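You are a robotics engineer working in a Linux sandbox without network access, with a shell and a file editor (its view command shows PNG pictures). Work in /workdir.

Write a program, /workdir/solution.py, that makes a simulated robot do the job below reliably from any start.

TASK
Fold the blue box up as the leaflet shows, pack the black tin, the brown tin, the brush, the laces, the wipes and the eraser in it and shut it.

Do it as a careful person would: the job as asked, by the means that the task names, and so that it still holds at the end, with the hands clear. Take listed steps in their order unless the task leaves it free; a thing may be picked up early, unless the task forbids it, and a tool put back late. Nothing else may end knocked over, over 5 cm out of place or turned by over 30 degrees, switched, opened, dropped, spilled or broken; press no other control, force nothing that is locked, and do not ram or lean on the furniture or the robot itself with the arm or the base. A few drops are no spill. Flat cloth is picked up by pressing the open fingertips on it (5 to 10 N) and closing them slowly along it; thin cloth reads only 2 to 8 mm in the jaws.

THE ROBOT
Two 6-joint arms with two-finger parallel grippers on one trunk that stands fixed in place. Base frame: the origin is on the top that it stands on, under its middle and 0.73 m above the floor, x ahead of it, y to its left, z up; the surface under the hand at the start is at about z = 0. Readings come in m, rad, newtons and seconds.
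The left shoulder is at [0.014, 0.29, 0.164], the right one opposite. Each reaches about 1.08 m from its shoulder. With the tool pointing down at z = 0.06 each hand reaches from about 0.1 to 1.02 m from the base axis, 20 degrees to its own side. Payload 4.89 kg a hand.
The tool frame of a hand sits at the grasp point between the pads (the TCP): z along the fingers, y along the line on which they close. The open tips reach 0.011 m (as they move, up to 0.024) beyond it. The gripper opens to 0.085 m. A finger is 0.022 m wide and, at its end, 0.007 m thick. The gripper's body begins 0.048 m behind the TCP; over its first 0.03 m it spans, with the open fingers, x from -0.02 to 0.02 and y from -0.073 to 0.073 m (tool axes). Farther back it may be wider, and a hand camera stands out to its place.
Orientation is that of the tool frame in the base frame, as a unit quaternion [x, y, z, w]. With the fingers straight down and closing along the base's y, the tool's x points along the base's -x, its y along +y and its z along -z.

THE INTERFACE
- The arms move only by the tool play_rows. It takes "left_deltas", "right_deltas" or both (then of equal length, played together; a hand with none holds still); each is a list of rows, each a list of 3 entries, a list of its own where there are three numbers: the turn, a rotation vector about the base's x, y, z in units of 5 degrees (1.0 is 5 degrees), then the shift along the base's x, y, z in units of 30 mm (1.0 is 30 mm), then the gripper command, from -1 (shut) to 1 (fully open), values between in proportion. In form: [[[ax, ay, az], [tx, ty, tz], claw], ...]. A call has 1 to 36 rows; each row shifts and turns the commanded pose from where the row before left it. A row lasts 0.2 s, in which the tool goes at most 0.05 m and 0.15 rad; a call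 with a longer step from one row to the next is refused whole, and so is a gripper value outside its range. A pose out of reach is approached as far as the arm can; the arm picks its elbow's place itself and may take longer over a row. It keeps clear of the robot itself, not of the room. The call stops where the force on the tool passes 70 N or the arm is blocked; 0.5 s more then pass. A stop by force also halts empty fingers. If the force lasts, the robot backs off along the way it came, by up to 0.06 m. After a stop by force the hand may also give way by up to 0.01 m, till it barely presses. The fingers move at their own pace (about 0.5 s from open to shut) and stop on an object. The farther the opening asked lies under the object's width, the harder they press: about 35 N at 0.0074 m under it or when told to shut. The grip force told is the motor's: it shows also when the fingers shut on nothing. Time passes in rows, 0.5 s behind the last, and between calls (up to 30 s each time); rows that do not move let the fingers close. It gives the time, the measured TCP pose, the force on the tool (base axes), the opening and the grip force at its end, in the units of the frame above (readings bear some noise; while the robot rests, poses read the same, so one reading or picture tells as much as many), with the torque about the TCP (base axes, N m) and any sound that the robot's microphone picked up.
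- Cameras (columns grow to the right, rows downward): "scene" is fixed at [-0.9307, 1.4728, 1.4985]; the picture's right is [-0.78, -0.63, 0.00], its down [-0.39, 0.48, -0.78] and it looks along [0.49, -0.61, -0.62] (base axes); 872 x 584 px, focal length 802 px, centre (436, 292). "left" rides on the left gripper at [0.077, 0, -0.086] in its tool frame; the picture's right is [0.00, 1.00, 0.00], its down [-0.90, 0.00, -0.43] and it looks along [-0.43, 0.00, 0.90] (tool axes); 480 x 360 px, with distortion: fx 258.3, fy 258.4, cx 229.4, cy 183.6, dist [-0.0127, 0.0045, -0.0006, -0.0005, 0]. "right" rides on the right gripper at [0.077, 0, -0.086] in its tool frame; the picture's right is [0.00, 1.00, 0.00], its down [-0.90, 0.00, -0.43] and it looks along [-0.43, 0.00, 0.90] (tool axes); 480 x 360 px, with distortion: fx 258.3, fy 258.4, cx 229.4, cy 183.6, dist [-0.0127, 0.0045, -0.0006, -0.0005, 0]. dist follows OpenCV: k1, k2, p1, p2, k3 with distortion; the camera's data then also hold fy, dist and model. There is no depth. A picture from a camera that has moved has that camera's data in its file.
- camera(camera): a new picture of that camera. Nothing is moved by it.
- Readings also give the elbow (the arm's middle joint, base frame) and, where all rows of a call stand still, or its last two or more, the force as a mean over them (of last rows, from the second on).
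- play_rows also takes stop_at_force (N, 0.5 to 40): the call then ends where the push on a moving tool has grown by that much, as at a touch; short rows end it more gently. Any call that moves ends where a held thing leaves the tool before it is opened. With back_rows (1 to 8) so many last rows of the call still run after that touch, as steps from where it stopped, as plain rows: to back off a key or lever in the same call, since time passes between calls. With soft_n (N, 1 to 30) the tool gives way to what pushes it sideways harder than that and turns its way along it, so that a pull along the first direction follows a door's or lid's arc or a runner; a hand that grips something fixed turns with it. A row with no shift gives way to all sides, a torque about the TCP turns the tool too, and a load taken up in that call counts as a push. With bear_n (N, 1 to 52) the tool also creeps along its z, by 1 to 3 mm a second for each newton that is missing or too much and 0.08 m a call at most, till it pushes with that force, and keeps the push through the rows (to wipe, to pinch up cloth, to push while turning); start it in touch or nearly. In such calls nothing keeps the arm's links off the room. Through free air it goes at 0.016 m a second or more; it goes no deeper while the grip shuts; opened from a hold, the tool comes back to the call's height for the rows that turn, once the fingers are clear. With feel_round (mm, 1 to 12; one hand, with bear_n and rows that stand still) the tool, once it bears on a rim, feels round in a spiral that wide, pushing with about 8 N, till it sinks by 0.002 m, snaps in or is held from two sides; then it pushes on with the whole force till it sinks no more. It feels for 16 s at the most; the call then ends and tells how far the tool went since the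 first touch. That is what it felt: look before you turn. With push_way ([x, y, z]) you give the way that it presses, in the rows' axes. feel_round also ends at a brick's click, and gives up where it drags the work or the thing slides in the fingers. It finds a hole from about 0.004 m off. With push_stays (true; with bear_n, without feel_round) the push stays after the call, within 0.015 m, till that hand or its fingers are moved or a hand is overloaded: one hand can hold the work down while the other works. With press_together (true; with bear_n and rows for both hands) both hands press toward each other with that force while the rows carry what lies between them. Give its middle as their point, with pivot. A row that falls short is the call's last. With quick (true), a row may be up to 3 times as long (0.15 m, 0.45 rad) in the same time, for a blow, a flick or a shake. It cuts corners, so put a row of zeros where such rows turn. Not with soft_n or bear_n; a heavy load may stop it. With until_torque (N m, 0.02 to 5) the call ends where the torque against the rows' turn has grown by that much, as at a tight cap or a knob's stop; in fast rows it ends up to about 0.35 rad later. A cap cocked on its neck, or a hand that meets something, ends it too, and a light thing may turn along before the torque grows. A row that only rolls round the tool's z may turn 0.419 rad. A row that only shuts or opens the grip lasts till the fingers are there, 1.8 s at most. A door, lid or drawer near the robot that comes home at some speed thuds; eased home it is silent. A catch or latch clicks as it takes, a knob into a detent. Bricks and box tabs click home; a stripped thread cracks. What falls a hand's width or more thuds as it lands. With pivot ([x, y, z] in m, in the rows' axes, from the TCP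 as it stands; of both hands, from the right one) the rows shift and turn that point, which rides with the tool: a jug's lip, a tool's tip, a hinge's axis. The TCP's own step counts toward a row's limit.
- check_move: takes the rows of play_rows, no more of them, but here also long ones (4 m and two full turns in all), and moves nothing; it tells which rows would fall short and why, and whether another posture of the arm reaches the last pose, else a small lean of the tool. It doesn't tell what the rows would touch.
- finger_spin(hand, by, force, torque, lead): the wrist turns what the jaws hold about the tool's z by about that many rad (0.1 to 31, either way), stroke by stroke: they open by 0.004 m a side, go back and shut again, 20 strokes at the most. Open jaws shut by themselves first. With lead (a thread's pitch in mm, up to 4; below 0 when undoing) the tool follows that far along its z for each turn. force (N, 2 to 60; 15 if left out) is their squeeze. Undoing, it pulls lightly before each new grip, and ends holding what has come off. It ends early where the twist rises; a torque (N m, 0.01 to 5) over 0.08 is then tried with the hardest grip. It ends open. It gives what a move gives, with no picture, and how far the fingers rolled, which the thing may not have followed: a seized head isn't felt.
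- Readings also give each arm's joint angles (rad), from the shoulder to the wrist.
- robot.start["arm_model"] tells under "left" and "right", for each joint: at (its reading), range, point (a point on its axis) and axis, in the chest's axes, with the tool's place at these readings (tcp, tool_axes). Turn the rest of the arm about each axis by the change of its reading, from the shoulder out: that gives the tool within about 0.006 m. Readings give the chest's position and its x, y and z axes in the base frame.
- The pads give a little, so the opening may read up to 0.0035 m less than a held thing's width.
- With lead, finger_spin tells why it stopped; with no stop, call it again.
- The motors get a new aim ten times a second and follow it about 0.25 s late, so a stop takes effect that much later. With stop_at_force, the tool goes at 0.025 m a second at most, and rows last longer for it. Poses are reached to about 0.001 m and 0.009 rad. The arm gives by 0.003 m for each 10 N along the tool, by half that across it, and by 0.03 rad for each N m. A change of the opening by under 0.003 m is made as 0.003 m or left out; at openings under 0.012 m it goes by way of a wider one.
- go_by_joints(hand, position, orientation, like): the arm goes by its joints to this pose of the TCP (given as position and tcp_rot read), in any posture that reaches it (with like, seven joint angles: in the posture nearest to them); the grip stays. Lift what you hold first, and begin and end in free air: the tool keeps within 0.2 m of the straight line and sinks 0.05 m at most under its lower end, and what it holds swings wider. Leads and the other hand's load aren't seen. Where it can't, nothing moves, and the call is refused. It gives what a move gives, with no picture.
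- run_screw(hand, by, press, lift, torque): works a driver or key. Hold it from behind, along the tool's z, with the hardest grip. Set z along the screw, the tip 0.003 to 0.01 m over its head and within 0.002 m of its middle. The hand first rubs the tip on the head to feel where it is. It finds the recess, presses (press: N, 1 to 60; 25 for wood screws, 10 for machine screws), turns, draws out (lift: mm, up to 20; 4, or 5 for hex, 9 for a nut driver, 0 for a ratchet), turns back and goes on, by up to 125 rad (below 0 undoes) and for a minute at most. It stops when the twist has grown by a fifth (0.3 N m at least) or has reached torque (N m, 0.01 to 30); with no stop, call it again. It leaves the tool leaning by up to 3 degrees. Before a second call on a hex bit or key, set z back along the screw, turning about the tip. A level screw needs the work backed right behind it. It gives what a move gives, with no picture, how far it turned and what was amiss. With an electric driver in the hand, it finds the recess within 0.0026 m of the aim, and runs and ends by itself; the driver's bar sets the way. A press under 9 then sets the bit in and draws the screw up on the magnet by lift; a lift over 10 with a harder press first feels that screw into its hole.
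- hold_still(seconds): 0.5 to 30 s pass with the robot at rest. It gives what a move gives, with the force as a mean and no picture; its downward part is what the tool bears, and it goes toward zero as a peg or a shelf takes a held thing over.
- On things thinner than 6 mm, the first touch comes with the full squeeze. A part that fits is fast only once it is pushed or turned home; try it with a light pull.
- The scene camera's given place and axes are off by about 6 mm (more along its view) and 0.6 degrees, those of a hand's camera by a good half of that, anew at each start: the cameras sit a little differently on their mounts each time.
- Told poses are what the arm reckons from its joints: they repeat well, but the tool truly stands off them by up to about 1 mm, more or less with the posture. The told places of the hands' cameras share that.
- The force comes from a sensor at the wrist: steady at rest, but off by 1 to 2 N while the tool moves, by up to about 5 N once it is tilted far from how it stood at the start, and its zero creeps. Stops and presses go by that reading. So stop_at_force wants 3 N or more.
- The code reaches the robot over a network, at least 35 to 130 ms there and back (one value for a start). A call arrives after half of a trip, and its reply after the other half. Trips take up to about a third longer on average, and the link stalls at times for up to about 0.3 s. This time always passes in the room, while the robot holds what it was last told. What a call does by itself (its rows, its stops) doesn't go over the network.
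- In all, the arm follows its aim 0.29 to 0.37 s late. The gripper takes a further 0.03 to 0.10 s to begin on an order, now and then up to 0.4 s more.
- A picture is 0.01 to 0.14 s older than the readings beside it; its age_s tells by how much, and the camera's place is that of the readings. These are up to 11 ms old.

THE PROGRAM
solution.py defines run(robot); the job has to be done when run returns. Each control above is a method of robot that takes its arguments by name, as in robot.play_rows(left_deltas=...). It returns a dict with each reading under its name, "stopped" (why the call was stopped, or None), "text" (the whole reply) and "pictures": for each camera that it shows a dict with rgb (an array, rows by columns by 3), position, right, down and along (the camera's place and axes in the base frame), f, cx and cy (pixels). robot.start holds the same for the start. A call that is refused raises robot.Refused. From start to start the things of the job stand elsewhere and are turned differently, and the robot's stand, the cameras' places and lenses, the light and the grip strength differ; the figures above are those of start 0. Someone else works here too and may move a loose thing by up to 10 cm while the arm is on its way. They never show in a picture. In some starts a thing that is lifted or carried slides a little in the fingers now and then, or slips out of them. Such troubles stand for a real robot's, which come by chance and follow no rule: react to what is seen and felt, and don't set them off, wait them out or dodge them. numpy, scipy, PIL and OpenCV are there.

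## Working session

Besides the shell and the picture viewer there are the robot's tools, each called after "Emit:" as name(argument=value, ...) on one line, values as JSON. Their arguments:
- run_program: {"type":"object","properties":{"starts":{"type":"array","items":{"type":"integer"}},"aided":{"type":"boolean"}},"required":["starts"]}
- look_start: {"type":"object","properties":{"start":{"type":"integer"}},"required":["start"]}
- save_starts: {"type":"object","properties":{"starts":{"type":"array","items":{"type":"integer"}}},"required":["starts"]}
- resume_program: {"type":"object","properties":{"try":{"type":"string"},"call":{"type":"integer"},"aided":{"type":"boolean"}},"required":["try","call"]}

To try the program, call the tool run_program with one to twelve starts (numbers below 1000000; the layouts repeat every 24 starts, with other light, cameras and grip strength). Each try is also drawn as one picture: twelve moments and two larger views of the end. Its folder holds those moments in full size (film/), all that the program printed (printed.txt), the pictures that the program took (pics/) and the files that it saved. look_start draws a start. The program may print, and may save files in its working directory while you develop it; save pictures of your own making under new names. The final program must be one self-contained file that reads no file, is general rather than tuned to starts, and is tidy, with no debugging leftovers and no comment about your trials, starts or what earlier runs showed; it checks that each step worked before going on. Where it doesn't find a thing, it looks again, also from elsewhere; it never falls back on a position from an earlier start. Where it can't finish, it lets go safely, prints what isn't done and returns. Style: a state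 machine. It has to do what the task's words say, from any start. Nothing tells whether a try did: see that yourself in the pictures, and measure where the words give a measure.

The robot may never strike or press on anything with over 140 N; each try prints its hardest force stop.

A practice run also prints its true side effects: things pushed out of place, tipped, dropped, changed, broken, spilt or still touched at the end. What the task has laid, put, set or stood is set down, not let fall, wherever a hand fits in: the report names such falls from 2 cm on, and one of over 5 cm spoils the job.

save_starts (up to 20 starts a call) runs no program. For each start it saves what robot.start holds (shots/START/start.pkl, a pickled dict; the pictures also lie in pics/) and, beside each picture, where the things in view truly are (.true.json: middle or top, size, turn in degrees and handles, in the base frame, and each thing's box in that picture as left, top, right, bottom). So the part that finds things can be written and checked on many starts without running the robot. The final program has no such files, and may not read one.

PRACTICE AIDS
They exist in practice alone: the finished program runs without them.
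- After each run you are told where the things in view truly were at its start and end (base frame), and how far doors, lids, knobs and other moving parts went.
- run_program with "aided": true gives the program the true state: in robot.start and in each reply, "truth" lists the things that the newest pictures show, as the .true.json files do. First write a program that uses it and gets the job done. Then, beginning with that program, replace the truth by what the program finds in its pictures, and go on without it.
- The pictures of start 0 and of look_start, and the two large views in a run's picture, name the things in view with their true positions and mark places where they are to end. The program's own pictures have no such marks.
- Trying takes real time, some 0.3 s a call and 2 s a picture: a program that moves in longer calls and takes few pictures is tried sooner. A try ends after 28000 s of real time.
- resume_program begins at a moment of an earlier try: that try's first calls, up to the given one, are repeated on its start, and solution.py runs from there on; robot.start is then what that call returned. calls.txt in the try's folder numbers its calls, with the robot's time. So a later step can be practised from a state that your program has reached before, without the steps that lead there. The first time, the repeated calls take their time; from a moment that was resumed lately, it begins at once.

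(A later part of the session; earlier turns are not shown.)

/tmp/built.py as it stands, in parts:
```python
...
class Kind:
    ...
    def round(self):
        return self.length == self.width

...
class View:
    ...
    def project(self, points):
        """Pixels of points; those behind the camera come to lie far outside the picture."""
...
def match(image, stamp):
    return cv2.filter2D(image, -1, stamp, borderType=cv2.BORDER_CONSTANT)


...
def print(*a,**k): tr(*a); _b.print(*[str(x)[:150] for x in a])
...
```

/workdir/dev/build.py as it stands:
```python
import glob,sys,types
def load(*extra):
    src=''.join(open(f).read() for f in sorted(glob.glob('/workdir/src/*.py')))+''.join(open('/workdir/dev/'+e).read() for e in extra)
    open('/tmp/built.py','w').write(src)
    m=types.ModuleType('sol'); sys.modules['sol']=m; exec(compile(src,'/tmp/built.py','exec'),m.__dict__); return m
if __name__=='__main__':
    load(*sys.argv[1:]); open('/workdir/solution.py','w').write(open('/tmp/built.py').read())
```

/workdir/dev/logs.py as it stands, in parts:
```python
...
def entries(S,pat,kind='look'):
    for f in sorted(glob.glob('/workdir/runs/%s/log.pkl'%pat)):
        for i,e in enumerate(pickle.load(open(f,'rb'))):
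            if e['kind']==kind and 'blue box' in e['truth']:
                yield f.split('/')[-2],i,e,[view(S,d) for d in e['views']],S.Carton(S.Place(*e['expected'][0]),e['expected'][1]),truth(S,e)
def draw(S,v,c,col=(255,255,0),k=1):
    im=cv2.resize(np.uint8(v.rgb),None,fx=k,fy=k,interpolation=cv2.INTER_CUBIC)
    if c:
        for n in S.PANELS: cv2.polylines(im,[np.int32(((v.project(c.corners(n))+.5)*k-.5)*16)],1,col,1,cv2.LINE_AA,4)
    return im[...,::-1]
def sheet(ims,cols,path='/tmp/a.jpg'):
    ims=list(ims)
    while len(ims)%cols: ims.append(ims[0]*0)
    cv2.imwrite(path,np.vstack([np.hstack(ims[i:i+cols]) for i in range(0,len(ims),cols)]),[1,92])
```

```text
start 21: the program ran to its end; ended at 1367 s after 731 calls; force stops 0; side effects: none; picture: runs/072_start21/film.png
truly, at the start (base frame, m): blue box middle [0.162, -0.181, 0.002], turned 180.0 degrees; black tin middle [0.205, 0.118, 0.011], turned 99.0 degrees; blue box inside top [0.162, -0.183, 0.003], turned 180.0 degrees; brown tin middle [-0.003, 0.111, 0.011], turned 39.0 degrees; brush middle [0.087, 0.097, 0.012], turned 89.0 degrees; laces middle [0.203, 0.328, 0.009], turned -27.0 degrees; wipes middle [-0.006, 0.265, 0.01], turned -140.0 degrees; eraser middle [0.165, 0.243, 0.009], turned -23.0 degrees; blue box left front ear middle [0.295, -0.069, 0.002], turned to -0.0 degrees (shut 90.0, open 0.0); blue box left side middle [0.295, -0.182, 0.002], turned to 0.0 degrees (shut 90.0, open 0.0); blue box inner wall middle [0.162, -0.009, 0.002], turned to -0.0 degrees (shut 90.0, open 0.0); blue box wall top middle [0.162, -0.038, 0.002], turned to -0.0 degrees (shut 90.0, open 0.0); blue box front wall middle [0.162, -0.068, 0.002], turned to -0.0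 degrees (shut 90.0, open 0.0)
truly, at the end (base frame, m): blue box wall top middle [0.22, 0.176, 0.055], turned to 86.4 degrees (shut 90.0, open 0.0); blue box front wall middle [0.22, 0.179, 0.028], turned to 89.5 degrees (shut 90.0, open 0.0); blue box inner wall middle [0.22, 0.172, 0.029], turned to 92.9 degrees (shut 90.0, open 0.0); blue box lid flap middle [0.22, 0.168, 0.03], turned to 86.7 degrees (shut 90.0, open 0.0); blue box lid middle [0.22, 0.085, 0.053], turned to 93.1 degrees (shut 90.0, open 0.0); blue box left lid wing middle [0.321, 0.088, 0.033], turned to 92.9 degrees (shut 90.0, open 0.0); blue box left side middle [0.326, 0.092, 0.028], turned to 89.5 degrees (shut 90.0, open 0.0); blue box right lid wing middle [0.118, 0.089, 0.033], turned to 92.0 degrees (shut 90.0, open 0.0); blue box right side middle [0.113, 0.093, 0.028], turned to 89.4 degrees (shut 90.0, open 0.0); blue box back wall middle [0.219, 0.005, 0.028], turned to 87.7 degrees (shut 90.0, open 0.0)
truly, parts that move: blue box left front ear turns from 90 (shut) to 0 (open) degrees: -0 at the start, -2.2 to 146.4 on the way, 89.6 at the end; blue box left side turns from 90 (shut) to 0 (open) degrees: 0 at the start, 0 to 135.5 on the way, 89.5 at the end; blue box inner wall turns from 90 (shut) to 0 (open) degrees: -0 at the start, -0 to 127.6 on the way, 92.9 at the end; blue box wall top turns from 90 (shut) to 0 (open) degrees: -0 at the start, -2.6 to 92.8 on the way, 86.4 at the end; blue box front wall turns from 90 (shut) to 0 (open) degrees: -0 at the start, -0.1 to 91.5 on the way, 89.5 at the end; blue box left back ear turns from 90 (shut) to 0 (open) degrees: 0 at the start, -2.2 to 143.2 on the way, 89.5 at the end; blue box right side turns from 90 (shut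) to 0 (open) degrees: 0 at the start, 0 to 134.3 on the way, 89.4 at the end; blue box right front ear turns from 90 (shut) to 0 (open) degrees: -0 at the start, -0.2 to 150.1 on the way, 89.6 at the end
park (wipes): the wipes is out of reach
park (wipes): the left hand finds no free way
The box is folded, packed and shut.

start 0: the program ran to its end; ended at 1438 s after 867 calls; force stops 0; side effects: none; picture: runs/072_start0/film.png
truly, at the start (base frame, m): blue box middle [0.109, 0.234, 0.002], turned -3.0 degrees; black tin middle [0.142, -0.034, 0.011], turned 91.0 degrees; brown tin middle [0.181, -0.202, 0.011], turned 78.0 degrees; brush middle [0.04, -0.164, 0.012], turned 104.0 degrees; laces middle [0.312, 0.073, 0.009], turned -51.0 degrees; wipes middle [0.165, -0.287, 0.01], turned 71.0 degrees; eraser middle [0.246, -0.071, 0.009], turned 2.0 degrees; leaflet middle [0.596, 0.155, 0.133], turned -93.0 degrees; finished boot middle [0.637, -0.36, 0.045], turned -82.0 degrees; blue box right front ear middle [0.237, 0.115, 0.002], turned to -0.0 degrees (shut 90.0, open 0.0)
truly, at the end (base frame, m): blue box wall top middle [0.219, -0.175, 0.055], turned to 86.9 degrees (shut 90.0, open 0.0); blue box front wall middle [0.219, -0.178, 0.028], turned to 89.5 degrees (shut 90.0, open 0.0); blue box inner wall middle [0.219, -0.171, 0.029], turned to 92.6 degrees (shut 90.0, open 0.0); blue box lid flap middle [0.219, -0.167, 0.03], turned to 86.4 degrees (shut 90.0, open 0.0); blue box lid middle [0.22, -0.085, 0.053], turned to 93.2 degrees (shut 90.0, open 0.0); blue box right lid wing middle [0.321, -0.088, 0.033], turned to 92.3 degrees (shut 90.0, open 0.0); blue box right side middle [0.327, -0.092, 0.028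], turned to 89.4 degrees (shut 90.0, open 0.0); blue box left lid wing middle [0.119, -0.087, 0.033], turned to 92.6 degrees (shut 90.0, open 0.0); blue box left side middle [0.113, -0.091, 0.028], turned to 89.4 degrees (shut 90.0, open 0.0); blue box back wall middle [0.221, -0.004, 0.028], turned to 87.7 degrees (shut 90.0, open 0.0); leaflet middle [0.596, 0.155, 0.133], turned -93.0 degrees; finished boot middle [0.637, -0.36, 0.045], turned -82.0 degrees
truly, parts that move: blue box right front ear turns from 90 (shut) to 0 (open) degrees: -0 at the start, -0.9 to 145.1 on the way, 89.6 at the end; blue box right side turns from 90 (shut) to 0 (open) degrees: 0 at the start, 0 to 134.7 on the way, 89.4 at the end; blue box right back ear turns from 90 (shut) to 0 (open) degrees: 0 at the start, -0.9 to 142.9 on the way, 89.5 at the end; blue box front wall turns from 90 (shut) to 0 (open) degrees: -0 at the start, -0.1 to 91.6 on the way, 89.5 at the end; blue box wall top turns from 90 (shut) to 0 (open) degrees: -0 at the start, -2.6 to 93.3 on the way, 86.9 at the end; blue box inner wall turns from 90 (shut) to 0 (open) degrees: -0 at the start, -0 to 127.3 on the way, 92.6 at the end; blue box left front ear turns from 90 (shut) to 0 (open) degrees: -0 at the start, -0.5 to 149.6 on the way, 89.6 at the end; blue box left side turns from 90 (shut) to 0 (open) degrees: 0 at the start, 0 to 134.4 on the way, 89.4 at the end
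slide (near side): the hands are in each other's way
slide (near side): the hands are in each other's way
slide (near side): the hands are in each other's way
The box is folded, packed and shut.

start 5: the program ran to its end; ended at 1261 s after 722 calls; force stops 0; side effects: none; picture: runs/072_start5/film.png
truly, at the start (base frame, m): blue box middle [0.155, 0.188, 0.002], turned 5.0 degrees; black tin middle [0.051, -0.129, 0.011], turned 94.0 degrees; blue box inside top [0.155, 0.19, 0.003], turned 5.0 degrees; brown tin middle [0.149, -0.15, 0.011], turned -151.0 degrees; brush middle [0.329, -0.116, 0.012], turned -80.0 degrees; laces middle [0.167, -0.266, 0.009], turned 16.0 degrees; wipes middle [0.053, -0.261, 0.01], turned 86.0 degrees; eraser middle [0.385, -0.269, 0.009], turned -48.0 degrees; finished boot middle [0.637, -0.46, 0.045], turned -82.0 degrees; leaflet middle [0.539, 0.161, 0.133], turned -95.0 degrees; blue box right front ear middle [0.297, 0.087, 0.002], turned to -0.0 degrees (shut 90.0, open 0.0); blue box right side middle [0.288, 0.199, 0.002], turned to 0.0 degrees (shut 90.0, open 0.0); blue box inner wall middle [0.169, 0.016, 0.002], turned to -0.0 degrees (shut 90.0, open 0.0); blue box wall top middle [0.167, 0.046, 0.002], turned to -0.0 degrees (shut 90.0, open 0.0); blue box front wall middle [0.164, 0.075, 0.002], turned to -0.0 degrees (shut 90.0, open 0.0)
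truly, at the end (base frame, m): blue box wall top middle [0.218, -0.177, 0.055], turned to 88.8 degrees (shut 90.0, open 0.0); blue box front wall middle [0.218, -0.18, 0.028], turned to 89.5 degrees (shut 90.0, open 0.0); blue box lid flap middle [0.218, -0.169, 0.03], turned to 86.0 degrees (shut 90.0, open 0.0); blue box lid middle [0.219, -0.087, 0.053], turned to 93.3 degrees (shut 90.0, open 0.0); blue box right lid wing middle [0.319, -0.09, 0.033], turned to 93.6 degrees (shut 90.0, open 0.0); blue box right side middle [0.325, -0.094, 0.028], turned to 89.5 degrees (shut 90.0, open 0.0); blue box left lid wing middle [0.118, -0.089, 0.033], turned to 92.9 degrees (shut 90.0, open 0.0); blue box left side middle [0.112, -0.093, 0.028], turned to 89.5 degrees (shut 90.0, open 0.0); leaflet middle [0.539, 0.161, 0.133], turned -95.0 degrees; blue box back wall middle [0.219, -0.006, 0.028], turned to 87.7 degrees (shut 90.0, open 0.0); finished boot middle [0.637, -0.46, 0.045], turned -82.0 degrees
truly, parts that move: blue box right front ear turns from 90 (shut) to 0 (open) degrees: -0 at the start, -1.8 to 143.9 on the way, 89.6 at the end; blue box right side turns from 90 (shut) to 0 (open) degrees: 0 at the start, 0 to 135.2 on the way, 89.5 at the end; blue box inner wall turns from 90 (shut) to 0 (open) degrees: -0 at the start, -0 to 127.7 on the way, 90.9 at the end; blue box wall top turns from 90 (shut) to 0 (open) degrees: -0 at the start, -2.6 to 94.9 on the way, 88.8 at the end; blue box front wall turns from 90 (shut) to 0 (open) degrees: -0 at the start, -0.1 to 91 on the way, 89.5 at the end; blue box right back ear turns from 90 (shut) to 0 (open) degrees: 0 at the start, -1.7 to 146 on the way, 89.5 at the end; blue box left side turns from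 90 (shut) to 0 (open) degrees: 0 at the start, 0 to 134.3 on the way, 89.5 at the end; blue box left front ear turns from 90 (shut) to 0 (open) degrees: -0 at the start, -0.3 to 152.1 on the way, 89.6 at the end
pack (black tin): the black tin is not in the fingers
The box is folded, packed and shut.

start 7: the program ran to its end; ended at 1251 s after 676 calls; force stops 0; side effects: none; picture: runs/072_start7/film.png
truly, at the start (base frame, m): blue box middle [0.094, 0.224, 0.002], turned 1.0 degrees; black tin middle [0.036, -0.098, 0.011], turned -100.0 degrees; brown tin middle [0.141, -0.071, 0.011], turned 85.0 degrees; brush middle [0.252, -0.245, 0.012], turned 23.0 degrees; laces middle [0.172, -0.156, 0.009], turned 157.0 degrees; wipes middle [0.233, -0.025, 0.01], turned -105.0 degrees; eraser middle [0.044, -0.2, 0.009], turned 0.0 degrees; leaflet middle [0.481, 0.305, 0.133], turned -90.0 degrees; finished boot middle [0.637, -0.36, 0.045], turned -82.0 degrees
truly, at the end (base frame, m): blue box wall top middle [0.22, -0.177, 0.055], turned to 88.8 degrees (shut 90.0, open 0.0); blue box front wall middle [0.22, -0.18, 0.028], turned to 89.5 degrees (shut 90.0, open 0.0); blue box inner wall middle [0.22, -0.173, 0.029], turned to 90.5 degrees (shut 90.0, open 0.0); blue box lid flap middle [0.219, -0.169, 0.031], turned to 86.7 degrees (shut 90.0, open 0.0); leaflet middle [0.481, 0.305, 0.133], turned -90.0 degrees; blue box lid middle [0.219, -0.086, 0.054], turned to 93.0 degrees (shut 90.0, open 0.0); blue box right lid wing middle [0.32, -0.089, 0.033], turned to 93.2 degrees (shut 90.0, open 0.0); blue box right side middle [0.326, -0.093, 0.028], turned to 89.9 degrees (shut 90.0, open 0.0); blue box left lid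 wing middle [0.119, -0.09, 0.033], turned to 94.0 degrees (shut 90.0, open 0.0); blue box left side middle [0.113, -0.094, 0.028], turned to 89.5 degrees (shut 90.0, open 0.0); blue box back wall middle [0.219, -0.006, 0.028], turned to 87.6 degrees (shut 90.0, open 0.0); finished boot middle [0.637, -0.36, 0.045], turned -82.0 degrees
truly, parts that move: blue box right side turns from 90 (shut) to 0 (open) degrees: 0 at the start, 0 to 134.4 on the way, 89.9 at the end; blue box right front ear turns from 90 (shut) to 0 (open) degrees: -0 at the start, -0.4 to 145.4 on the way, 89.6 at the end; blue box inner wall turns from 90 (shut) to 0 (open) degrees: -0 at the start, -0 to 126 on the way, 90.5 at the end; blue box front wall turns from 90 (shut) to 0 (open) degrees: -0 at the start, -0.1 to 90.5 on the way, 89.5 at the end; blue box wall top turns from 90 (shut) to 0 (open) degrees: -0 at the start, -2.6 to 95 on the way, 88.8 at the end; blue box left front ear turns from 90 (shut) to 0 (open) degrees: -0 at the start, -1.2 to 147.7 on the way, 89.6 at the end; blue box left side turns from 90 (shut) to 0 (open) degrees: 0 at the start, 0 to 134.9 on the way, 89.5 at the end; blue box back wall turns from 90 (shut) to 0 (open) degrees: -0 at the start, -0.2 to 89.4 on the way, 87.6 at the end
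The box is folded, packed and shut.

start 8: the program ran to its end; ended at 1317 s after 732 calls; force stops 0; side effects: none; picture: runs/072_start8/film.png
truly, at the start (base frame, m): blue box middle [0.084, 0.159, 0.002], turned 4.0 degrees; black tin middle [0.221, -0.139, 0.011], turned 114.0 degrees; blue box inside top [0.084, 0.161, 0.003], turned 4.0 degrees; brown tin middle [0.074, -0.104, 0.011], turned -14.0 degrees; brush middle [0.083, -0.211, 0.012], turned 13.0 degrees; laces middle [0.34, -0.191, 0.009], turned -39.0 degrees; wipes middle [0.252, -0.251, 0.01], turned 65.0 degrees; eraser middle [0.171, -0.342, 0.009], turned -129.0 degrees; leaflet middle [0.523, 0.189, 0.133], turned -79.0 degrees; blue box right front ear middle [0.224, 0.055, 0.002], turned to -0.0 degrees (shut 90.0, open 0.0); leaflet middle [0.644, -0.88, 0.133], turned -90.0 degrees; blue box right side middle [0.217, 0.167, 0.002], turned to 0.0 degrees (shut 90.0, open 0.0)
truly, at the end (base frame, m): blue box wall top middle [0.219, -0.176, 0.055], turned to 84.8 degrees (shut 90.0, open 0.0); blue box front wall middle [0.219, -0.179, 0.028], turned to 89.5 degrees (shut 90.0, open 0.0); blue box inner wall middle [0.219, -0.172, 0.029], turned to 94.4 degrees (shut 90.0, open 0.0); blue box lid flap middle [0.219, -0.167, 0.03], turned to 86.6 degrees (shut 90.0, open 0.0); blue box lid middle [0.219, -0.085, 0.053], turned to 93.2 degrees (shut 90.0, open 0.0); blue box right lid wing middle [0.32, -0.088, 0.033], turned to 93.5 degrees (shut 90.0, open 0.0); blue box right side middle [0.326, -0.092, 0.028], turned to 89.9 degrees (shut 90.0, open 0.0); blue box left lid wing middle [0.118, -0.088, 0.033], turned to 93.2 degrees (shut 90.0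, open 0.0); blue box left side middle [0.113, -0.092, 0.028], turned to 89.4 degrees (shut 90.0, open 0.0); leaflet middle [0.523, 0.189, 0.133], turned -79.0 degrees; blue box back wall middle [0.219, -0.005, 0.028], turned to 87.7 degrees (shut 90.0, open 0.0); finished boot middle [0.637, -0.46, 0.045], turned -82.0 degrees
truly, parts that move: blue box right front ear turns from 90 (shut) to 0 (open) degrees: -0 at the start, -2.1 to 144.2 on the way, 89.6 at the end; blue box right side turns from 90 (shut) to 0 (open) degrees: 0 at the start, 0 to 135.4 on the way, 89.9 at the end; blue box right back ear turns from 90 (shut) to 0 (open) degrees: 0 at the start, -2 to 145 on the way, 89.5 at the end; blue box inner wall turns from 90 (shut) to 0 (open) degrees: -0 at the start, -0 to 126.4 on the way, 94.4 at the end; blue box wall top turns from 90 (shut) to 0 (open) degrees: -0 at the start, -2.6 to 90.9 on the way, 84.8 at the end; blue box front wall turns from 90 (shut) to 0 (open) degrees: -0 at the start, -0.2 to 90.6 on the way, 89.5 at the end; blue box back wall turns from 90 (shut) to 0 (open) degrees: -0 at the start, -0.3 to 87.7 on the way, 87.7 at the end; blue box left side turns from 90 (shut) to 0 (open) degrees: 0 at the start, 0 to 134.7 on the way, 89.4 at the end
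park (wipes): the wipes seems to have moved
The box is folded, packed and shut.

start 11: the program ran to its end; ended at 1308 s after 745 calls; force stops 0; side effects: none; picture: runs/072_start11/film.png
truly, at the start (base frame, m): blue box middle [0.175, 0.167, 0.002], turned 20.0 degrees; black tin middle [0.406, -0.26, 0.011], turned -58.0 degrees; brown tin middle [0.202, -0.092, 0.011], turned 23.0 degrees; brush middle [0.044, -0.134, 0.012], turned -67.0 degrees; laces middle [0.313, -0.072, 0.009], turned -48.0 degrees; wipes middle [0.212, -0.297, 0.01], turned -91.0 degrees; eraser middle [0.305, -0.168, 0.009], turned 135.0 degrees; leaflet middle [0.579, 0.094, 0.133], turned -77.0 degrees; finished boot middle [0.637, -0.46, 0.045], turned -82.0 degrees; blue box inner wall middle [0.233, 0.004, 0.002], turned to -0.0 degrees (shut 90.0, open 0.0); blue box wall top middle [0.223, 0.032, 0.002], turned to -0.0 degrees (shut 90.0, open 0.0); blue box front wall middle [0.213, 0.06, 0.002], turned to -0.0 degrees (shut 90.0, open 0.0)
truly, at the end (base frame, m): blue box wall top middle [0.22, -0.176, 0.055], turned to 88.3 degrees (shut 90.0, open 0.0); blue box front wall middle [0.22, -0.18, 0.028], turned to 89.5 degrees (shut 90.0, open 0.0); blue box inner wall middle [0.22, -0.173, 0.029], turned to 91.6 degrees (shut 90.0, open 0.0); blue box lid flap middle [0.22, -0.168, 0.03], turned to 85.7 degrees (shut 90.0, open 0.0); blue box lid middle [0.22, -0.086, 0.053], turned to 93.3 degrees (shut 90.0, open 0.0); blue box right lid wing middle [0.32, -0.089, 0.033], turned to 94.0 degrees (shut 90.0, open 0.0); blue box right side middle [0.327, -0.093, 0.028], turned to 89.5 degrees (shut 90.0, open 0.0); blue box left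 lid wing middle [0.119, -0.089, 0.033], turned to 92.6 degrees (shut 90.0, open 0.0); blue box left side middle [0.113, -0.093, 0.028], turned to 89.4 degrees (shut 90.0, open 0.0); blue box back wall middle [0.22, -0.005, 0.028], turned to 87.7 degrees (shut 90.0, open 0.0); blue box left back ear middle [0.143, -0.009, 0.028], turned to 89.5 degrees (shut 90.0, open 0.0); leaflet middle [0.579, 0.094, 0.133], turned -77.0 degrees; finished boot middle [0.637, -0.46, 0.045], turned -82.0 degrees
truly, parts that move: blue box inner wall turns from 90 (shut) to 0 (open) degrees: -0 at the start, -0 to 126.3 on the way, 91.6 at the end; blue box wall top turns from 90 (shut) to 0 (open) degrees: -0 at the start, -2.6 to 94.9 on the way, 88.3 at the end; blue box front wall turns from 90 (shut) to 0 (open) degrees: -0 at the start, -0.1 to 90.5 on the way, 89.5 at the end; blue box right side turns from 90 (shut) to 0 (open) degrees: 0 at the start, 0 to 134.9 on the way, 89.5 at the end; blue box right front ear turns from 90 (shut) to 0 (open) degrees: -0 at the start, -1.3 to 145.8 on the way, 89.6 at the end; blue box right back ear turns from 90 (shut) to 0 (open) degrees: 0 at the start, -1.2 to 143.5 on the way, 89.5 at the end; blue box left front ear turns from 90 (shut) to 0 (open) degrees: -0 at the start, -0 to 149.1 on the way, 89.6 at the end; blue box left side turns from 90 (shut) to 0 (open) degrees: 0 at the start, 0 to 133.2 on the way, 89.4 at the end
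park (eraser): the eraser is not in the fingers
pack (black tin): stopped in row 2 (right hand): the held thing left the tool; the commanded pose is now the measured one
The box is folded, packed and shut.

start 13: the program ran to its end; ended at 1252 s after 694 calls; force stops 0; side effects: none; picture: runs/072_start13/film.png
truly, at the start (base frame, m): blue box middle [0.109, 0.219, 0.002], turned 10.0 degrees; black tin middle [0.07, -0.13, 0.011], turned -118.0 degrees; blue box inside top [0.109, 0.221, 0.003], turned 10.0 degrees; brown tin middle [0.305, 0.028, 0.011], turned -52.0 degrees; brush middle [0.255, -0.123, 0.012], turned -11.0 degrees; wipes middle [0.158, -0.072, 0.01], turned 84.0 degrees; eraser middle [0.396, -0.029, 0.009], turned 93.0 degrees; leaflet middle [0.508, 0.243, 0.133], turned -100.0 degrees; finished boot middle [0.637, -0.36, 0.045], turned -82.0 degrees; blue box right side middle [0.24, 0.242, 0.002], turned to 0.0 degrees (shut 90.0, open 0.0); blue box right front ear middle [0.26, 0.131, 0.002], turned to -0.0 degrees (shut 90.0, open 0.0); blue box right back ear middle [0.22, 0.353, 0.002], turned to 0.0 degrees (shut 90.0, open 0.0)
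truly, at the end (base frame, m): blue box wall top middle [0.218, -0.176, 0.055], turned to 88.3 degrees (shut 90.0, open 0.0); blue box front wall middle [0.218, -0.18, 0.028], turned to 89.5 degrees (shut 90.0, open 0.0); blue box inner wall middle [0.218, -0.173, 0.029], turned to 91.0 degrees (shut 90.0, open 0.0); blue box lid flap middle [0.218, -0.168, 0.03], turned to 86.5 degrees (shut 90.0, open 0.0); blue box lid middle [0.218, -0.086, 0.053], turned to 93.2 degrees (shut 90.0, open 0.0); blue box right lid wing middle [0.319, -0.089, 0.033], turned to 94.1 degrees (shut 90.0, open 0.0); blue box right side middle [0.325, -0.093, 0.028], turned to 90.0 degrees (shut 90.0, open 0.0); leaflet middle [0.508, 0.243, 0.133], turned -100.0 degrees; blue box left lid wing middle [0.117, -0.089, 0.033], turned to 93.6 degrees (shut 90.0, open 0.0); blue box left side middle [0.111, -0.093, 0.028], turned to 89.4 degrees (shut 90.0, open 0.0); blue box back wall middle [0.218, -0.005, 0.028], turned to 87.7 degrees (shut 90.0, open 0.0); finished boot middle [0.637, -0.36, 0.045], turned -82.0 degrees
truly, parts that move: blue box right side turns from 90 (shut) to 0 (open) degrees: 0 at the start, 0 to 134.4 on the way, 90 at the end; blue box right front ear turns from 90 (shut) to 0 (open) degrees: -0 at the start, -0.5 to 144.6 on the way, 89.6 at the end; blue box right back ear turns from 90 (shut) to 0 (open) degrees: 0 at the start, -0.5 to 145.5 on the way, 89.5 at the end; blue box inner wall turns from 90 (shut) to 0 (open) degrees: -0 at the start, -0 to 127.6 on the way, 91 at the end; blue box front wall turns from 90 (shut) to 0 (open) degrees: -0 at the start, -0.2 to 92.1 on the way, 89.5 at the end; blue box wall top turns from 90 (shut) to 0 (open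) degrees: -0 at the start, -2.6 to 94.8 on the way, 88.3 at the end; blue box left front ear turns from 90 (shut) to 0 (open) degrees: -0 at the start, -1.7 to 151.9 on the way, 89.6 at the end; blue box left side turns from 90 (shut) to 0 (open) degrees: 0 at the start, 0 to 135.2 on the way, 89.4 at the end
The box is folded, packed and shut.

start 14: the program ran to its end; ended at 1440 s after 856 calls; force stops 0; side effects: none; picture: runs/072_start14/film.png
truly, at the start (base frame, m): blue box middle [0.1, 0.232, 0.002], turned -10.0 degrees; black tin middle [0.258, -0.093, 0.011], turned 9.0 degrees; brown tin middle [0.112, -0.114, 0.011], turned 7.0 degrees; laces middle [0.008, -0.104, 0.009], turned 30.0 degrees; wipes middle [0.171, -0.236, 0.01], turned 124.0 degrees; eraser middle [0.078, -0.243, 0.009], turned -144.0 degrees; leaflet middle [0.452, 0.366, 0.133], turned -86.0 degrees; finished boot middle [0.637, -0.36, 0.045], turned -82.0 degrees; blue box right side middle [0.231, 0.21, 0.002], turned to 0.0 degrees (shut 90.0, open 0.0)
truly, at the end (base frame, m): blue box wall top middle [0.22, -0.177, 0.055], turned to 88.8 degrees (shut 90.0, open 0.0); blue box front wall middle [0.22, -0.181, 0.028], turned to 89.5 degrees (shut 90.0, open 0.0); blue box inner wall middle [0.22, -0.173, 0.029], turned to 90.5 degrees (shut 90.0, open 0.0); blue box lid flap middle [0.22, -0.169, 0.029], turned to 86.3 degrees (shut 90.0, open 0.0); leaflet middle [0.452, 0.366, 0.133], turned -86.0 degrees; blue box lid middle [0.22, -0.087, 0.053], turned to 93.3 degrees (shut 90.0, open 0.0); blue box right lid wing middle [0.321, -0.09, 0.032], turned to 93.7 degrees (shut 90.0, open 0.0); blue box right side middle [0.327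, -0.094, 0.028], turned to 89.6 degrees (shut 90.0, open 0.0); blue box left lid wing middle [0.119, -0.09, 0.032], turned to 92.6 degrees (shut 90.0, open 0.0); blue box left side middle [0.113, -0.094, 0.028], turned to 89.5 degrees (shut 90.0, open 0.0); blue box back wall middle [0.22, -0.006, 0.028], turned to 87.7 degrees (shut 90.0, open 0.0); finished boot middle [0.637, -0.36, 0.045], turned -82.0 degrees
truly, parts that move: blue box right side turns from 90 (shut) to 0 (open) degrees: 0 at the start, 0 to 134.7 on the way, 89.6 at the end; blue box right back ear turns from 90 (shut) to 0 (open) degrees: 0 at the start, -0.9 to 144 on the way, 89.5 at the end; blue box right front ear turns from 90 (shut) to 0 (open) degrees: -0 at the start, -0.9 to 143.4 on the way, 89.6 at the end; blue box front wall turns from 90 (shut) to 0 (open) degrees: -0 at the start, -0.1 to 90.5 on the way, 89.5 at the end; blue box wall top turns from 90 (shut) to 0 (open) degrees: -0 at the start, -0.3 to 94.9 on the way, 88.8 at the end; blue box inner wall turns from 90 (shut) to 0 (open) degrees: -0 at the start, -0 to 126.5 on the way, 90.5 at the end; blue box left front ear turns from 90 (shut) to 0 (open) degrees: -0 at the start, -0 to 149.2 on the way, 89.6 at the end; blue box left side turns from 90 (shut) to 0 (open) degrees: 0 at the start, 0 to 133.7 on the way, 89.5 at the end
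slide (near side): the hands are in each other's way
slide (near side): the hands are in each other's way
slide (near side): the hands are in each other's way
The box is folded, packed and shut.

start 16: the program ran to its end; ended at 1309 s after 681 calls; force stops 0; side effects: none; picture: runs/072_start16/film.png
truly, at the start (base frame, m): blue box middle [0.121, 0.166, 0.002], turned 1.0 degrees; black tin middle [0.017, -0.096, 0.011], turned 12.0 degrees; blue box inside top [0.121, 0.168, 0.003], turned 1.0 degrees; brown tin middle [0.323, -0.061, 0.011], turned 82.0 degrees; brush middle [0.033, -0.203, 0.012], turned 72.0 degrees; wipes middle [0.213, -0.135, 0.01], turned 135.0 degrees; leaflet middle [0.478, 0.176, 0.133], turned -91.0 degrees; finished boot middle [0.637, -0.46, 0.045], turned -82.0 degrees; blue box right front ear middle [0.255, 0.055, 0.002], turned to -0.0 degrees (shut 90.0, open 0.0); blue box right side middle [0.254, 0.168, 0.002], turned to 0.0 degrees (shut 90.0, open 0.0); leaflet middle [0.644, -0.88, 0.133], turned -90.0 degrees
truly, at the end (base frame, m): blue box wall top middle [0.219, -0.176, 0.055], turned to 89.0 degrees (shut 90.0, open 0.0); blue box front wall middle [0.219, -0.179, 0.028], turned to 89.5 degrees (shut 90.0, open 0.0); blue box lid flap middle [0.219, -0.168, 0.03], turned to 85.9 degrees (shut 90.0, open 0.0); blue box lid middle [0.219, -0.086, 0.053], turned to 93.3 degrees (shut 90.0, open 0.0); blue box right lid wing middle [0.32, -0.088, 0.032], turned to 93.2 degrees (shut 90.0, open 0.0); blue box right side middle [0.326, -0.092, 0.028], turned to 89.9 degrees (shut 90.0, open 0.0); leaflet middle [0.478, 0.176, 0.133], turned -91.0 degrees; blue box left lid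 wing middle [0.118, -0.089, 0.032], turned to 91.7 degrees (shut 90.0, open 0.0); blue box left side middle [0.112, -0.093, 0.028], turned to 89.5 degrees (shut 90.0, open 0.0); blue box back wall middle [0.219, -0.005, 0.028], turned to 87.7 degrees (shut 90.0, open 0.0); finished boot middle [0.637, -0.46, 0.045], turned -82.0 degrees
truly, parts that move: blue box right front ear turns from 90 (shut) to 0 (open) degrees: -0 at the start, -1.1 to 143.4 on the way, 89.6 at the end; blue box right side turns from 90 (shut) to 0 (open) degrees: 0 at the start, 0 to 134.8 on the way, 89.9 at the end; blue box right back ear turns from 90 (shut) to 0 (open) degrees: 0 at the start, -1.1 to 145.8 on the way, 89.5 at the end; blue box inner wall turns from 90 (shut) to 0 (open) degrees: -0 at the start, -0 to 127.2 on the way, 90.7 at the end; blue box wall top turns from 90 (shut) to 0 (open) degrees: -0 at the start, -2.7 to 94.9 on the way, 89 at the end; blue box front wall turns from 90 (shut) to 0 (open) degrees: -0 at the start, -0.1 to 91.2 on the way, 89.5 at the end; blue box back wall turns from 90 (shut) to 0 (open) degrees: -0 at the start, -0.3 to 87.7 on the way, 87.7 at the end; blue box left side turns from 90 (shut) to 0 (open) degrees: 0 at the start, 0 to 134.8 on the way, 89.5 at the end
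The box is folded, packed and shut.
```

```bash
cd /workdir
grep -n "fold near side" runs/072_start12/trace.txt | head -2; awk '/fold near side/{f=1} f' runs/072_start12/trace.txt | awk '/fold near back ear/{c++} c<2' | grep -v "travel" | cut -c1-210 | awk 'NR<=16 || /fold near back/{p=1} NR>16 && /^\[/ && !/near back/{p=0} p'
```

```text
167:[221 t407] fold near side
[221 t407] fold near side
    glance apart 6.5 share 0.45
   232 hold_down 3 B(211 176 15.0 y190 l10 w60) d(-0.4 0.0 -1.0) F(0 0 2) w59.5 
   233 hold_down 5 B(211 176 -10.0 y190 l10 w60) d(-0.1 0.8 12.6) F(-8 -6 32) w64.1 
   234 hold_down 2 B(207 174 -10.0 y190 l10 w60) d(3.5 2.2 12.5) F(3 -3 29) w64.1 
   235 prise 3 A(-2 140 7.0 y10 l3 w0) d(-0.3 -0.0 0.3) F(0 -1 0) w0.0 B*(207 174 -10.0 y190 l10 w60) d(3.5 2.2 12.5) F(3 -2 29) w64.1 
   236 prise 2 A(-2 140 2.5 y10 l3 w0) d(0.2 -0.0 0.4) F(0 -0 0) w0.0 B*(207 174 -10.0 y190 l10 w60) d(3.5 2.2 12.5) F(3 -3 28) w64.1 
   237 prise 9 A(-2 140 -1.2 y10 l3 w0) d(0.5 -0.3 1.1) F(-1 1 7) w0.0 B*(207 174 -10.0 y190 l10 w60) d(3.5 2.2 12.5) F(3 -2 29) w64.1 
   238 prise 5 A(9 142 0.5 y10 l3 w0) d(-4.2 -1.0 -0.5) F(-16 -4 2) w0.0 B*(207 174 -10.0 y190 l10 w60) d(4.0 2.3 12.5) F(5 -2 28) w64.1 
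   239 prise 8 A(20 144 29.1 y10 l3 w0) d(-4.8 -0.8 1.2) F(-19 -2 7) w0.0 B*(207 174 -10.0 y190 l10 w60) d(5.3 2.7 12.4) F(8 -1 27) w63.6 LS:35 
   240 prise  A*(20 144 29.1 y10 l3 w0) d(-4.6 -0.8 1.4) F(-18 -2 8) w0.0 B*(207 174 -10.0 y190 l10 w60) d(5.5 2.7 12.4) F(8 -1 27) w63.6 
   241 prise 7 A(-2 140 4.0 y10 l3 w0) d(0.5 -0.3 -0.7) F(-0 -0 0) w0.0 B*(207 174 -10.0 y190 l10 w60) d(5.4 2.7 12.4) F(8 -1 28) w63.6 LS:14 
   242 fold_pane 7 A(45 148 38.2 y10 l0 w0) d(-0.7 -0.9 -0.0) F(-5 -2 2) w0.0 B*(207 174 -10.0 y190 l10 w60) d(5.4 2.7 12.3) F(8 -1 27) w64.1 LS:75 LBE:-12 
   243 fold_pane 7 A(84 154 29.0 y10 l0 w0) d(-0.2 -0.9 1.3) F(-3 -1 5) w0.0 B*(207 174 -10.0 y190 l10 w60) d(5.3 2.7 12.3) F(8 -1 28) w64.1 LS:133 LBE:-48 
   244 fold_pane  A*(84 154 29.0 y10 l0 w0) d(-0.0 -0.9 1.0) F(-2 -1 3) w0.0 B*(207 174 -10.0 y190 l10 w60) d(5.1 2.7 12.3) F(8 -2 27) w64.1 
   245 fold_pane 12 A(30 145 100.0 y10 l0 w0) d(0.2 -0.3 -1.0) F(-0 -0 0) w0.0 B*(207 174 -10.0 y190 l10 w60) d(4.9 2.7 12.3) F(8 -1 28) w64.1 LS:80 
   246 lift_off 3 B(207 174 100.0 y190 l10 w60) d(0.7 0.3 -16.7) F(0 -0 1) w60.0 LBE:-26 
      ! right joints allow a turn about the tool's z of: [5.236, -0.698] / stopped in row 3 (right hand): the held thing left the tool; the commanded pose is now the measured one
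   247 lift_off 1 B(207 174 100.0 y190 l10 w60) d(0.2 -0.3 0.1) F(0 0 1) w60.0 
    look 152,222,9.7 err(-0.6 -0.7 -0.3) | 10.0 0 LBE:-25.8 LS:79.5 RBE:-1.2 RFE:-1.2 RS:79.4
    angle near side 82.0
[326 t599] fold near back ear
    glance apart 1.4 share 0.90
   333 pinch 1 B(92 -63 68.7 y98 l14 w40) d(0.2 0.3 0.8) F(-1 -0 0) w40.1 
   334 pinch 3 B(97 -54 30.0 y98 l14 w40) d(0.5 0.1 -0.5) F(-1 -1 0) w40.1 
   335 pinch 3 B(97 -54 28.7 y98 l14 w0) d(0.5 0.2 -0.6) F(-1 -0 1) w3.1 LS:82 
   336 fold_ear 2 A(46 115 28.0 y-82 l0 w0) d(-0.0 -0.1 14.9) F(0 -1 -1) w0.0 LBE:-20 box 200 14 2 
      ! left joints allow a turn about the tool's z of: [2.793, -3.316] / stops so far: 1, the hardest at 70 N / stopped in row 2 (left hand): the force on the tool passed its limit at 70 N (the readings are fr
fold (near back ear): stopped in row 2 (left hand): the force on the tool passed its limit at 70 N (the readings are from after the stop); the commanded pose is now the measured one
[336 t613] recover near back ear
   337 let_go_al  
   338 let_go_al 7 A(46 115 140.0 y-82 l1 w0) d(-0.0 -0.5 0.5) F(0 -1 -1) w0.0 
   339 let_go_al 3 B(97 -54 31.5 y98 l15 w53) d(-0.1 -0.0 -0.1) F(-1 -0 0) w53.5 LS:79 
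   340 let_go_al 9 B(94 -61 140.0 y98 l15 w53) d(-0.7 -0.1 0.5) F(-1 -0 0) w53.5 
    look 200,14,7.0 err(-0.2 -0.3 -0.0) | 7.0 0 LBE:-20.2 LS:78.8 RBE:84.9 RFE:85.3 RS:79.9
    angle near back ear -4.0
    look 200,14,6.9 err(-0.2 -0.3 -0.1) | 7.0 0 LBE:-20.2 LS:78.8 RBE:84.9 RFE:85.3 RS:79.9
    see black tin score 3.52 off(0.1 -0.2 0.0) err(-0.6 -0.3 0.0)
    see brown tin score 3.35 off(0.1 0.2 0.0) err(-0.3 0.4 0.0)
    see brush score 1.47 off(0.7 -0.4 -0.6) err(-0.8 -0.3 -0.6)
    see laces score 1.59 off(0.0 0.3 0.0) err(-1.0 -0.0 0.3)
    see eraser score 1.62 off(0.4 0.0 0.6) err(0.1 0.0 0.6)
    wide ['wipes'] [1.62 0.83 0.43 1.3  1.18 0.67] {'wipes': (array([ 0.365, -0.256,  0.   ]), 0.02)}
[384 t674] plan near back ear
```

```bash
cd /workdir && cat > /tmp/v5.py <<'E'
import sys; sys.path.insert(0,'/workdir/dev')
import build,logs,numpy as np,cv2
S=build.load('dbg.py'); ims=[]
for run,i,e,vs,exp,tr in logs.entries(S,'072_start12'):
    if e['subject']=='near side':
        v=vs[0]; im=logs.draw(S,v,None,k=2).copy()
        for r,z in((.075,0),(.075,.05)):
            c=np.array([(0.06+r*np.cos(a),.42+r*np.sin(a),z) for a in np.linspace(0,6.28,60)]); cv2.polylines(im,[np.int32((v.project(c)+.5)*2)],1,(0,255,255),1,cv2.LINE_AA)
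        ims.append(im); print(tr)
logs.sheet(ims[-1:],1)
E
python /tmp/v5.py; for s in 1 18 21 0 5 7 8 11 13 14 16; do echo -n "$s: "; grep -A1 -B1 "angle near side" runs/072_start$s/trace.txt | grep look | cut -c1-110; done
```

```text
Carton(place=Place(x=0.153, y=0.223, yaw=10.0), angles={'front wall': 0.0, 'wall top': 0.0, 'inner wall': -0.0, 'back wall': -0.0, 'lid': 0.0, 'far side': 79.4, 'far wing': 0.0, 'far front ear': -1.2, 'far back ear': -1.2, 'near side': 79.5, 'near front ear': -0.0, 'near back ear': -25.8})
1:     look 234,122,-7.9 err(0.5 -0.0 0.1) | -172.0 0 LBE:-1.2 LFE:-1.2 LS:79.4 RS:79
18:     look 243,40,37.1 err(0.2 -0.2 0.1) | 37.0 0 LBE:-1.1 LFE:-1.1 LS:79.4 RBE:-1.2 RFE:-1.2 RS:79.8
21:     look 200,135,9.8 err(-0.8 1.4 -0.2) | 170.0 0 LBE:-1.2 LFE:-1.2 LS:79.9 RS:79.1
0:     look 201,137,10.1 err(0.3 0.6 0.1) | 10.0 0 LS:79.1 RBE:-0.9 RFE:-0.9 RS:79.3
5:     look 199,135,9.3 err(-1.5 -0.0 -0.7) | 10.0 0 LS:79 RBE:-1.3 RFE:-1.3 RS:79.6
7:     look 202,137,9.5 err(1.0 -0.5 -0.5) | 10.0 0 LBE:-1.2 LFE:-1.2 LS:79.4 RS:79.2
8:     look 199,135,9.7 err(-1.1 -0.6 -0.3) | 10.0 0 LBE:-1 LFE:-1 LS:79.3 RBE:-1.2 RFE:-1.2 RS:79.8
11:     look 174,167,19.7 err(-0.3 -0.1 -0.3) | 20.0 0 LS:78.4 RBE:-1.2 RFE:-1.2 RS:79.5
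13:     look 200,136,10.0 err(0.5 1.7 -0.0) | 10.0 0 LBE:-1.3 LFE:-1.3 LS:79.6 RS:79.2
14:     look 199,136,10.0 err(-0.6 -0.1 -0.0) | 10.0 0 LS:78.7 RBE:-0.9 RFE:-0.9 RS:79.3
16:     look 200,135,10.1 err(0.2 0.4 0.1) | 10.0 0 LBE:-1.1 LFE:-1.1 LS:79.4 RBE:-1 RFE:-1 RS:79.4
```

View /tmp/a.jpg

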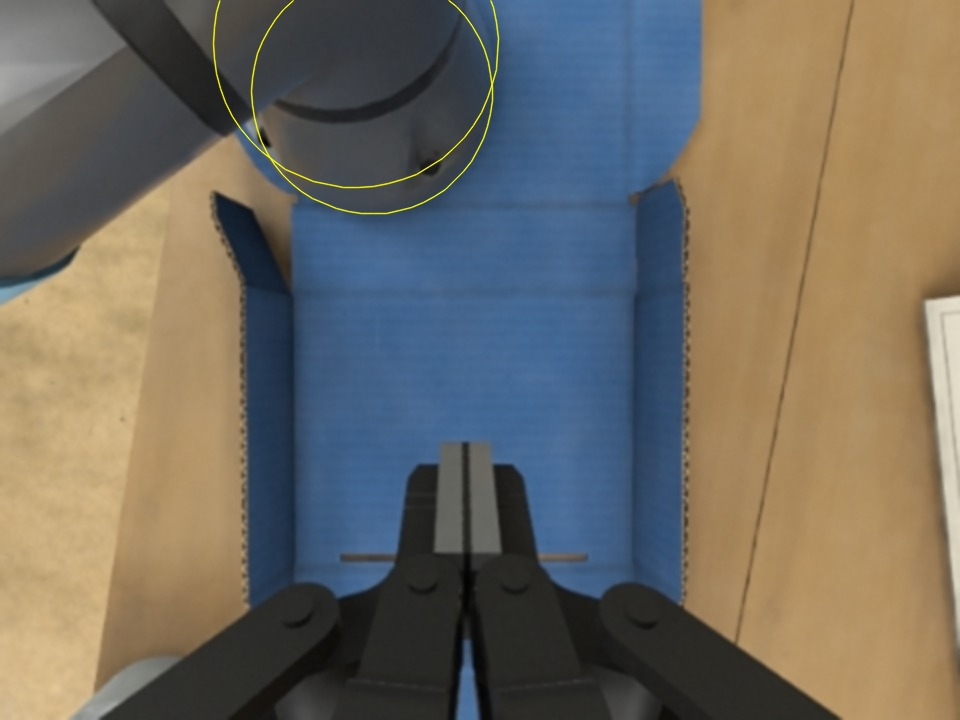

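```bash
cd /workdir && for s in 0 14; do echo "== $s"; awk '/slide near side/{f=1} /fold near side/{f=0} f' runs/072_start$s/trace.txt | grep -v "^    see\|let_go_al" | grep -v " travel " | cut -c1-250 | awk 'NR<9 || /^\[/ || /pinch|drag/' | head -24; done; echo; grep -B4 -A6 "seems to have moved" runs/072_start1/trace.txt | grep -v "travel\|let_go" | cut -c1-160
```

```text
== 0
[141 t274] slide near side
      ? 142 right hand would fall short: row 5 (row 5: the arm would meet the other arm; short by 0.008 m and 0.0 rad; no clear posture reaches the last pose from here; it does with the tool turned by [-0.175, 0.192, 0.035] rad about the base axes)
      ? 143 right hand would fall short: row 6 (row 6: the arm would meet the other arm; short by 0.007 m and 0.0 rad; no clear posture reaches the last pose from here; it does with the tool turned by [-0.175, 0.192, 0.035] rad about the base axes)
      ? 144 right hand would fall short: row 6 (row 6: the arm would meet the other arm; short by 0.007 m and 0.0 rad; no clear posture reaches the last pose from here; it does with the tool turned by [-0.175, 0.192, 0.035] rad about the base axes)
      ? 145 right hand would fall short: row 13 (row 13: the arm would meet the other arm; short by 0.009 m and 0.0 rad; no clear posture reaches the last pose from here; it does with the tool turned by [-0.175, 0.192, 0.035] rad about the base axes)
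      ? 146 right hand would fall short: row 5 (row 5: the arm would meet the other arm; short by 0.008 m and 0.0 rad; no clear posture reaches the last pose from here; it does with the tool turned by [-0.175, 0.192, 0.035] rad about the base axes)
      ? 147 right hand would fall short: row 6 (row 6: the arm would meet the other arm; short by 0.007 m and 0.0 rad; no clear posture reaches the last pose from here; it does with the tool turned by [-0.175, 0.192, 0.035] rad about the base axes)
      ? 148 right hand would fall short: row 6 (row 6: the arm would meet the other arm; short by 0.007 m and 0.0 rad; no clear posture reaches the last pose from here; it does with the tool turned by [-0.175, 0.192, 0.035] rad about the base axes)
[165 t274] recover near side
[194 t313] plan near side
[194 t313] slide near side
[220 t333] recover near side
[249 t368] plan near side
[249 t368] slide near side
[275 t384] recover near side
[304 t422] plan near side
[304 t422] slide near side
   310 pinch 1 A(223 183 69.6 y87 l8 w40) d(-0.1 -0.2 -0.4) F(0 -0 0) w40.0 
   311 pinch 3 A(218 183 30.0 y87 l8 w40) d(-0.1 -0.4 0.1) F(0 -0 0) w40.0 
   312 pinch 3 A(218 183 28.7 y87 l8 w0) d(-0.1 -0.4 0.0) F(0 -0 0) w2.8 RS:82 
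   313 drag_box 17 A(316 110 28.7 y100 l8 w0) d(-0.1 0.1 0.0) F(-0 -0 0) w2.8 box 200 136 2 
== 14
[126 t243] slide near side
      ? 127 right hand would fall short: row 5 (row 5: the arm would meet the other arm; short by 0.023 m and 0.0 rad; no clear posture reaches the last pose from here; it does with the tool turned by [-0.157, 0.209, 0.035] rad about the base axes)
      ? 128 right hand would fall short: row 6 (row 6: the arm would meet the other arm; short by 0.024 m and 0.0 rad; no clear posture reaches the last pose from here; it does with the tool turned by [-0.157, 0.209, 0.035] rad about the base axes)
      ? 129 right hand would fall short: row 6 (row 6: the arm would meet the other arm; short by 0.024 m and 0.0 rad; no clear posture reaches the last pose from here; it does with the tool turned by [-0.157, 0.209, 0.035] rad about the base axes)
      ? 130 right hand would fall short: row 13 (row 13: the arm would meet the other arm; short by 0.022 m and 0.0 rad; no clear posture reaches the last pose from here; it does with the tool turned by [-0.157, 0.209, 0.035] rad about the base axes)
      ? 131 right hand would fall short: row 5 (row 5: the arm would meet the other arm; short by 0.023 m and 0.0 rad; no clear posture reaches the last pose from here; it does with the tool turned by [-0.157, 0.209, 0.035] rad about the base axes)
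      ? 132 right hand would fall short: row 6 (row 6: the arm would meet the other arm; short by 0.024 m and 0.0 rad; no clear posture reaches the last pose from here; it does with the tool turned by [-0.157, 0.209, 0.035] rad about the base axes)
      ? 133 right hand would fall short: row 6 (row 6: the arm would meet the other arm; short by 0.024 m and 0.0 rad; no clear posture reaches the last pose from here; it does with the tool turned by [-0.157, 0.209, 0.035] rad about the base axes)
[150 t243] recover near side
[183 t292] plan near side
[183 t292] slide near side
[209 t312] recover near side
[242 t358] plan near side
[242 t358] slide near side
[268 t375] recover near side
[301 t421] plan near side
[301 t421] slide near side
   307 pinch 1 A(205 168 69.6 y80 l8 w40) d(-0.4 -0.5 0.1) F(-0 1 1) w40.0 
   308 pinch 3 A(200 169 30.0 y80 l8 w40) d(0.5 0.5 -0.1) F(-0 1 1) w40.0 
   309 pinch 3 A(200 169 28.7 y80 l8 w0) d(0.5 0.5 0.1) F(-0 1 1) w2.8 RS:82 
   310 drag_box 17 A(316 110 28.7 y100 l8 w0) d(0.8 0.3 0.3) F(0 1 0) w2.8 box 200 136 2 

[126 t243] slide far back ear
    glance apart 2.8 share 0.35
slide (far back ear): the box seems to have moved
[131 t251] recover far back ear
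```

```bash
cd /workdir && for s in 18 5 11 8 12 21; do echo "== $s"; grep -v "travel\|let_go_al" runs/072_start$s/trace.txt | awk '/^(park|pack) \(/{print substr($0,1,70); split($0,a,/[()]/); n=a[2]; k=1} k && (/wide/ || $0 ~ "see "n) {print; if(++k>2) k=0}' | cut -c1-170; done; python - <<'E'
import re,glob,numpy as np,collections
F=collections.defaultdict(list)
for f in glob.glob('/workdir/runs/072_*/trace.txt'):
    for l in open(f):
        m=re.match(r'\s+\d+ (\w+) (\d+) .*',l)
        if m and m[1] in('pinch','hold_down'):
            for h,w,*v in re.findall(r'([AB])\([^)]* w(\d+)\) d\([^)]*\) F\((\S+) (\S+) (\S+)\)',l):
                if m[1]=='pinch' and int(w)>20: F[w].append(np.linalg.norm(np.float32(v)))
print({k:(len(v),round(float(max(v)),1)) for k,v in F.items()})
E
```

```text
== 18
pack (black tin): the black tin is not in the fingers
    wide ['black tin'] [3.39 3.3  0.26] {'black tin': (array([ 0.468, -0.134,  0.   ]), 0.021)}
    see black tin score 3.69 off(0.5 0.9 0.0) err(0.0 1.7 0.0)
== 5
pack (black tin): the black tin is not in the fingers
    wide ['black tin'] [3.37 3.37 3.37] {'black tin': (array([ 0.462, -0.42 ,  0.   ]), 0.021)}
    see black tin score 3.67 off(0.9 0.6 0.0) err(0.2 0.7 0.0)
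== 11
park (eraser): the eraser is not in the fingers
    wide ['eraser'] [1.63 1.04 1.26 1.3  1.08 1.09] {'eraser': (array([  0.305,  -0.229, -49.2  ]), 0.018)}
    see eraser score 1.63 off(0.7 -0.4 -0.6) err(1.4 -0.2 0.2)
pack (black tin): stopped in row 2 (right hand): the held thing left t
    wide ['black tin'] [3.52 3.49 3.48] {'black tin': (array([ 0.406, -0.26 ,  0.   ]), 0.021)}
    see black tin score 3.63 off(0.1 0.7 0.0) err(0.6 1.1 0.0)
== 8
park (wipes): the wipes seems to have moved
    see wipes score 1.67 off(18.6 -8.3 20.9) err(-0.6 -1.0 -0.8)
    see wipes score 1.67 off(0.0 0.0 0.0) err(-0.6 -1.0 -0.8)
== 12
park (wipes): stopped in row 6 (right hand): the held thing left the t
    wide ['wipes'] [1.61 0.85 0.42 1.3  1.19 0.67] {'wipes': (array([ 0.365, -0.256,  0.   ]), 0.02)}
park (eraser): stopped in row 2 (right hand): the held thing left the 
    wide ['wipes'] [1.62 0.85 0.39 1.28 1.19 0.66] {'wipes': (array([ 0.365, -0.256,  0.   ]), 0.02)}
    wide ['eraser'] [1.61 0.93 0.79 1.32 1.09 0.85] {'eraser': (array([  0.181,  -0.148, -82.8  ]), 0.018)}
== 21
park (wipes): the wipes is out of reach
    see wipes score 1.59 off(-0.4 -0.7 0.2) err(-0.5 0.7 -0.2)
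park (wipes): the left hand finds no free way
    see wipes score 1.64 off(0.4 -0.4 -0.6) err(-0.1 0.3 -0.8)
    see wipes score 1.64 off(-1.5 -3.7 -3.9) err(0.5 0.9 0.3)
{'40': (190, 3.0), '75': (22, 1.7), '30': (22, 2.2), '70': (22, 2.4)}
```

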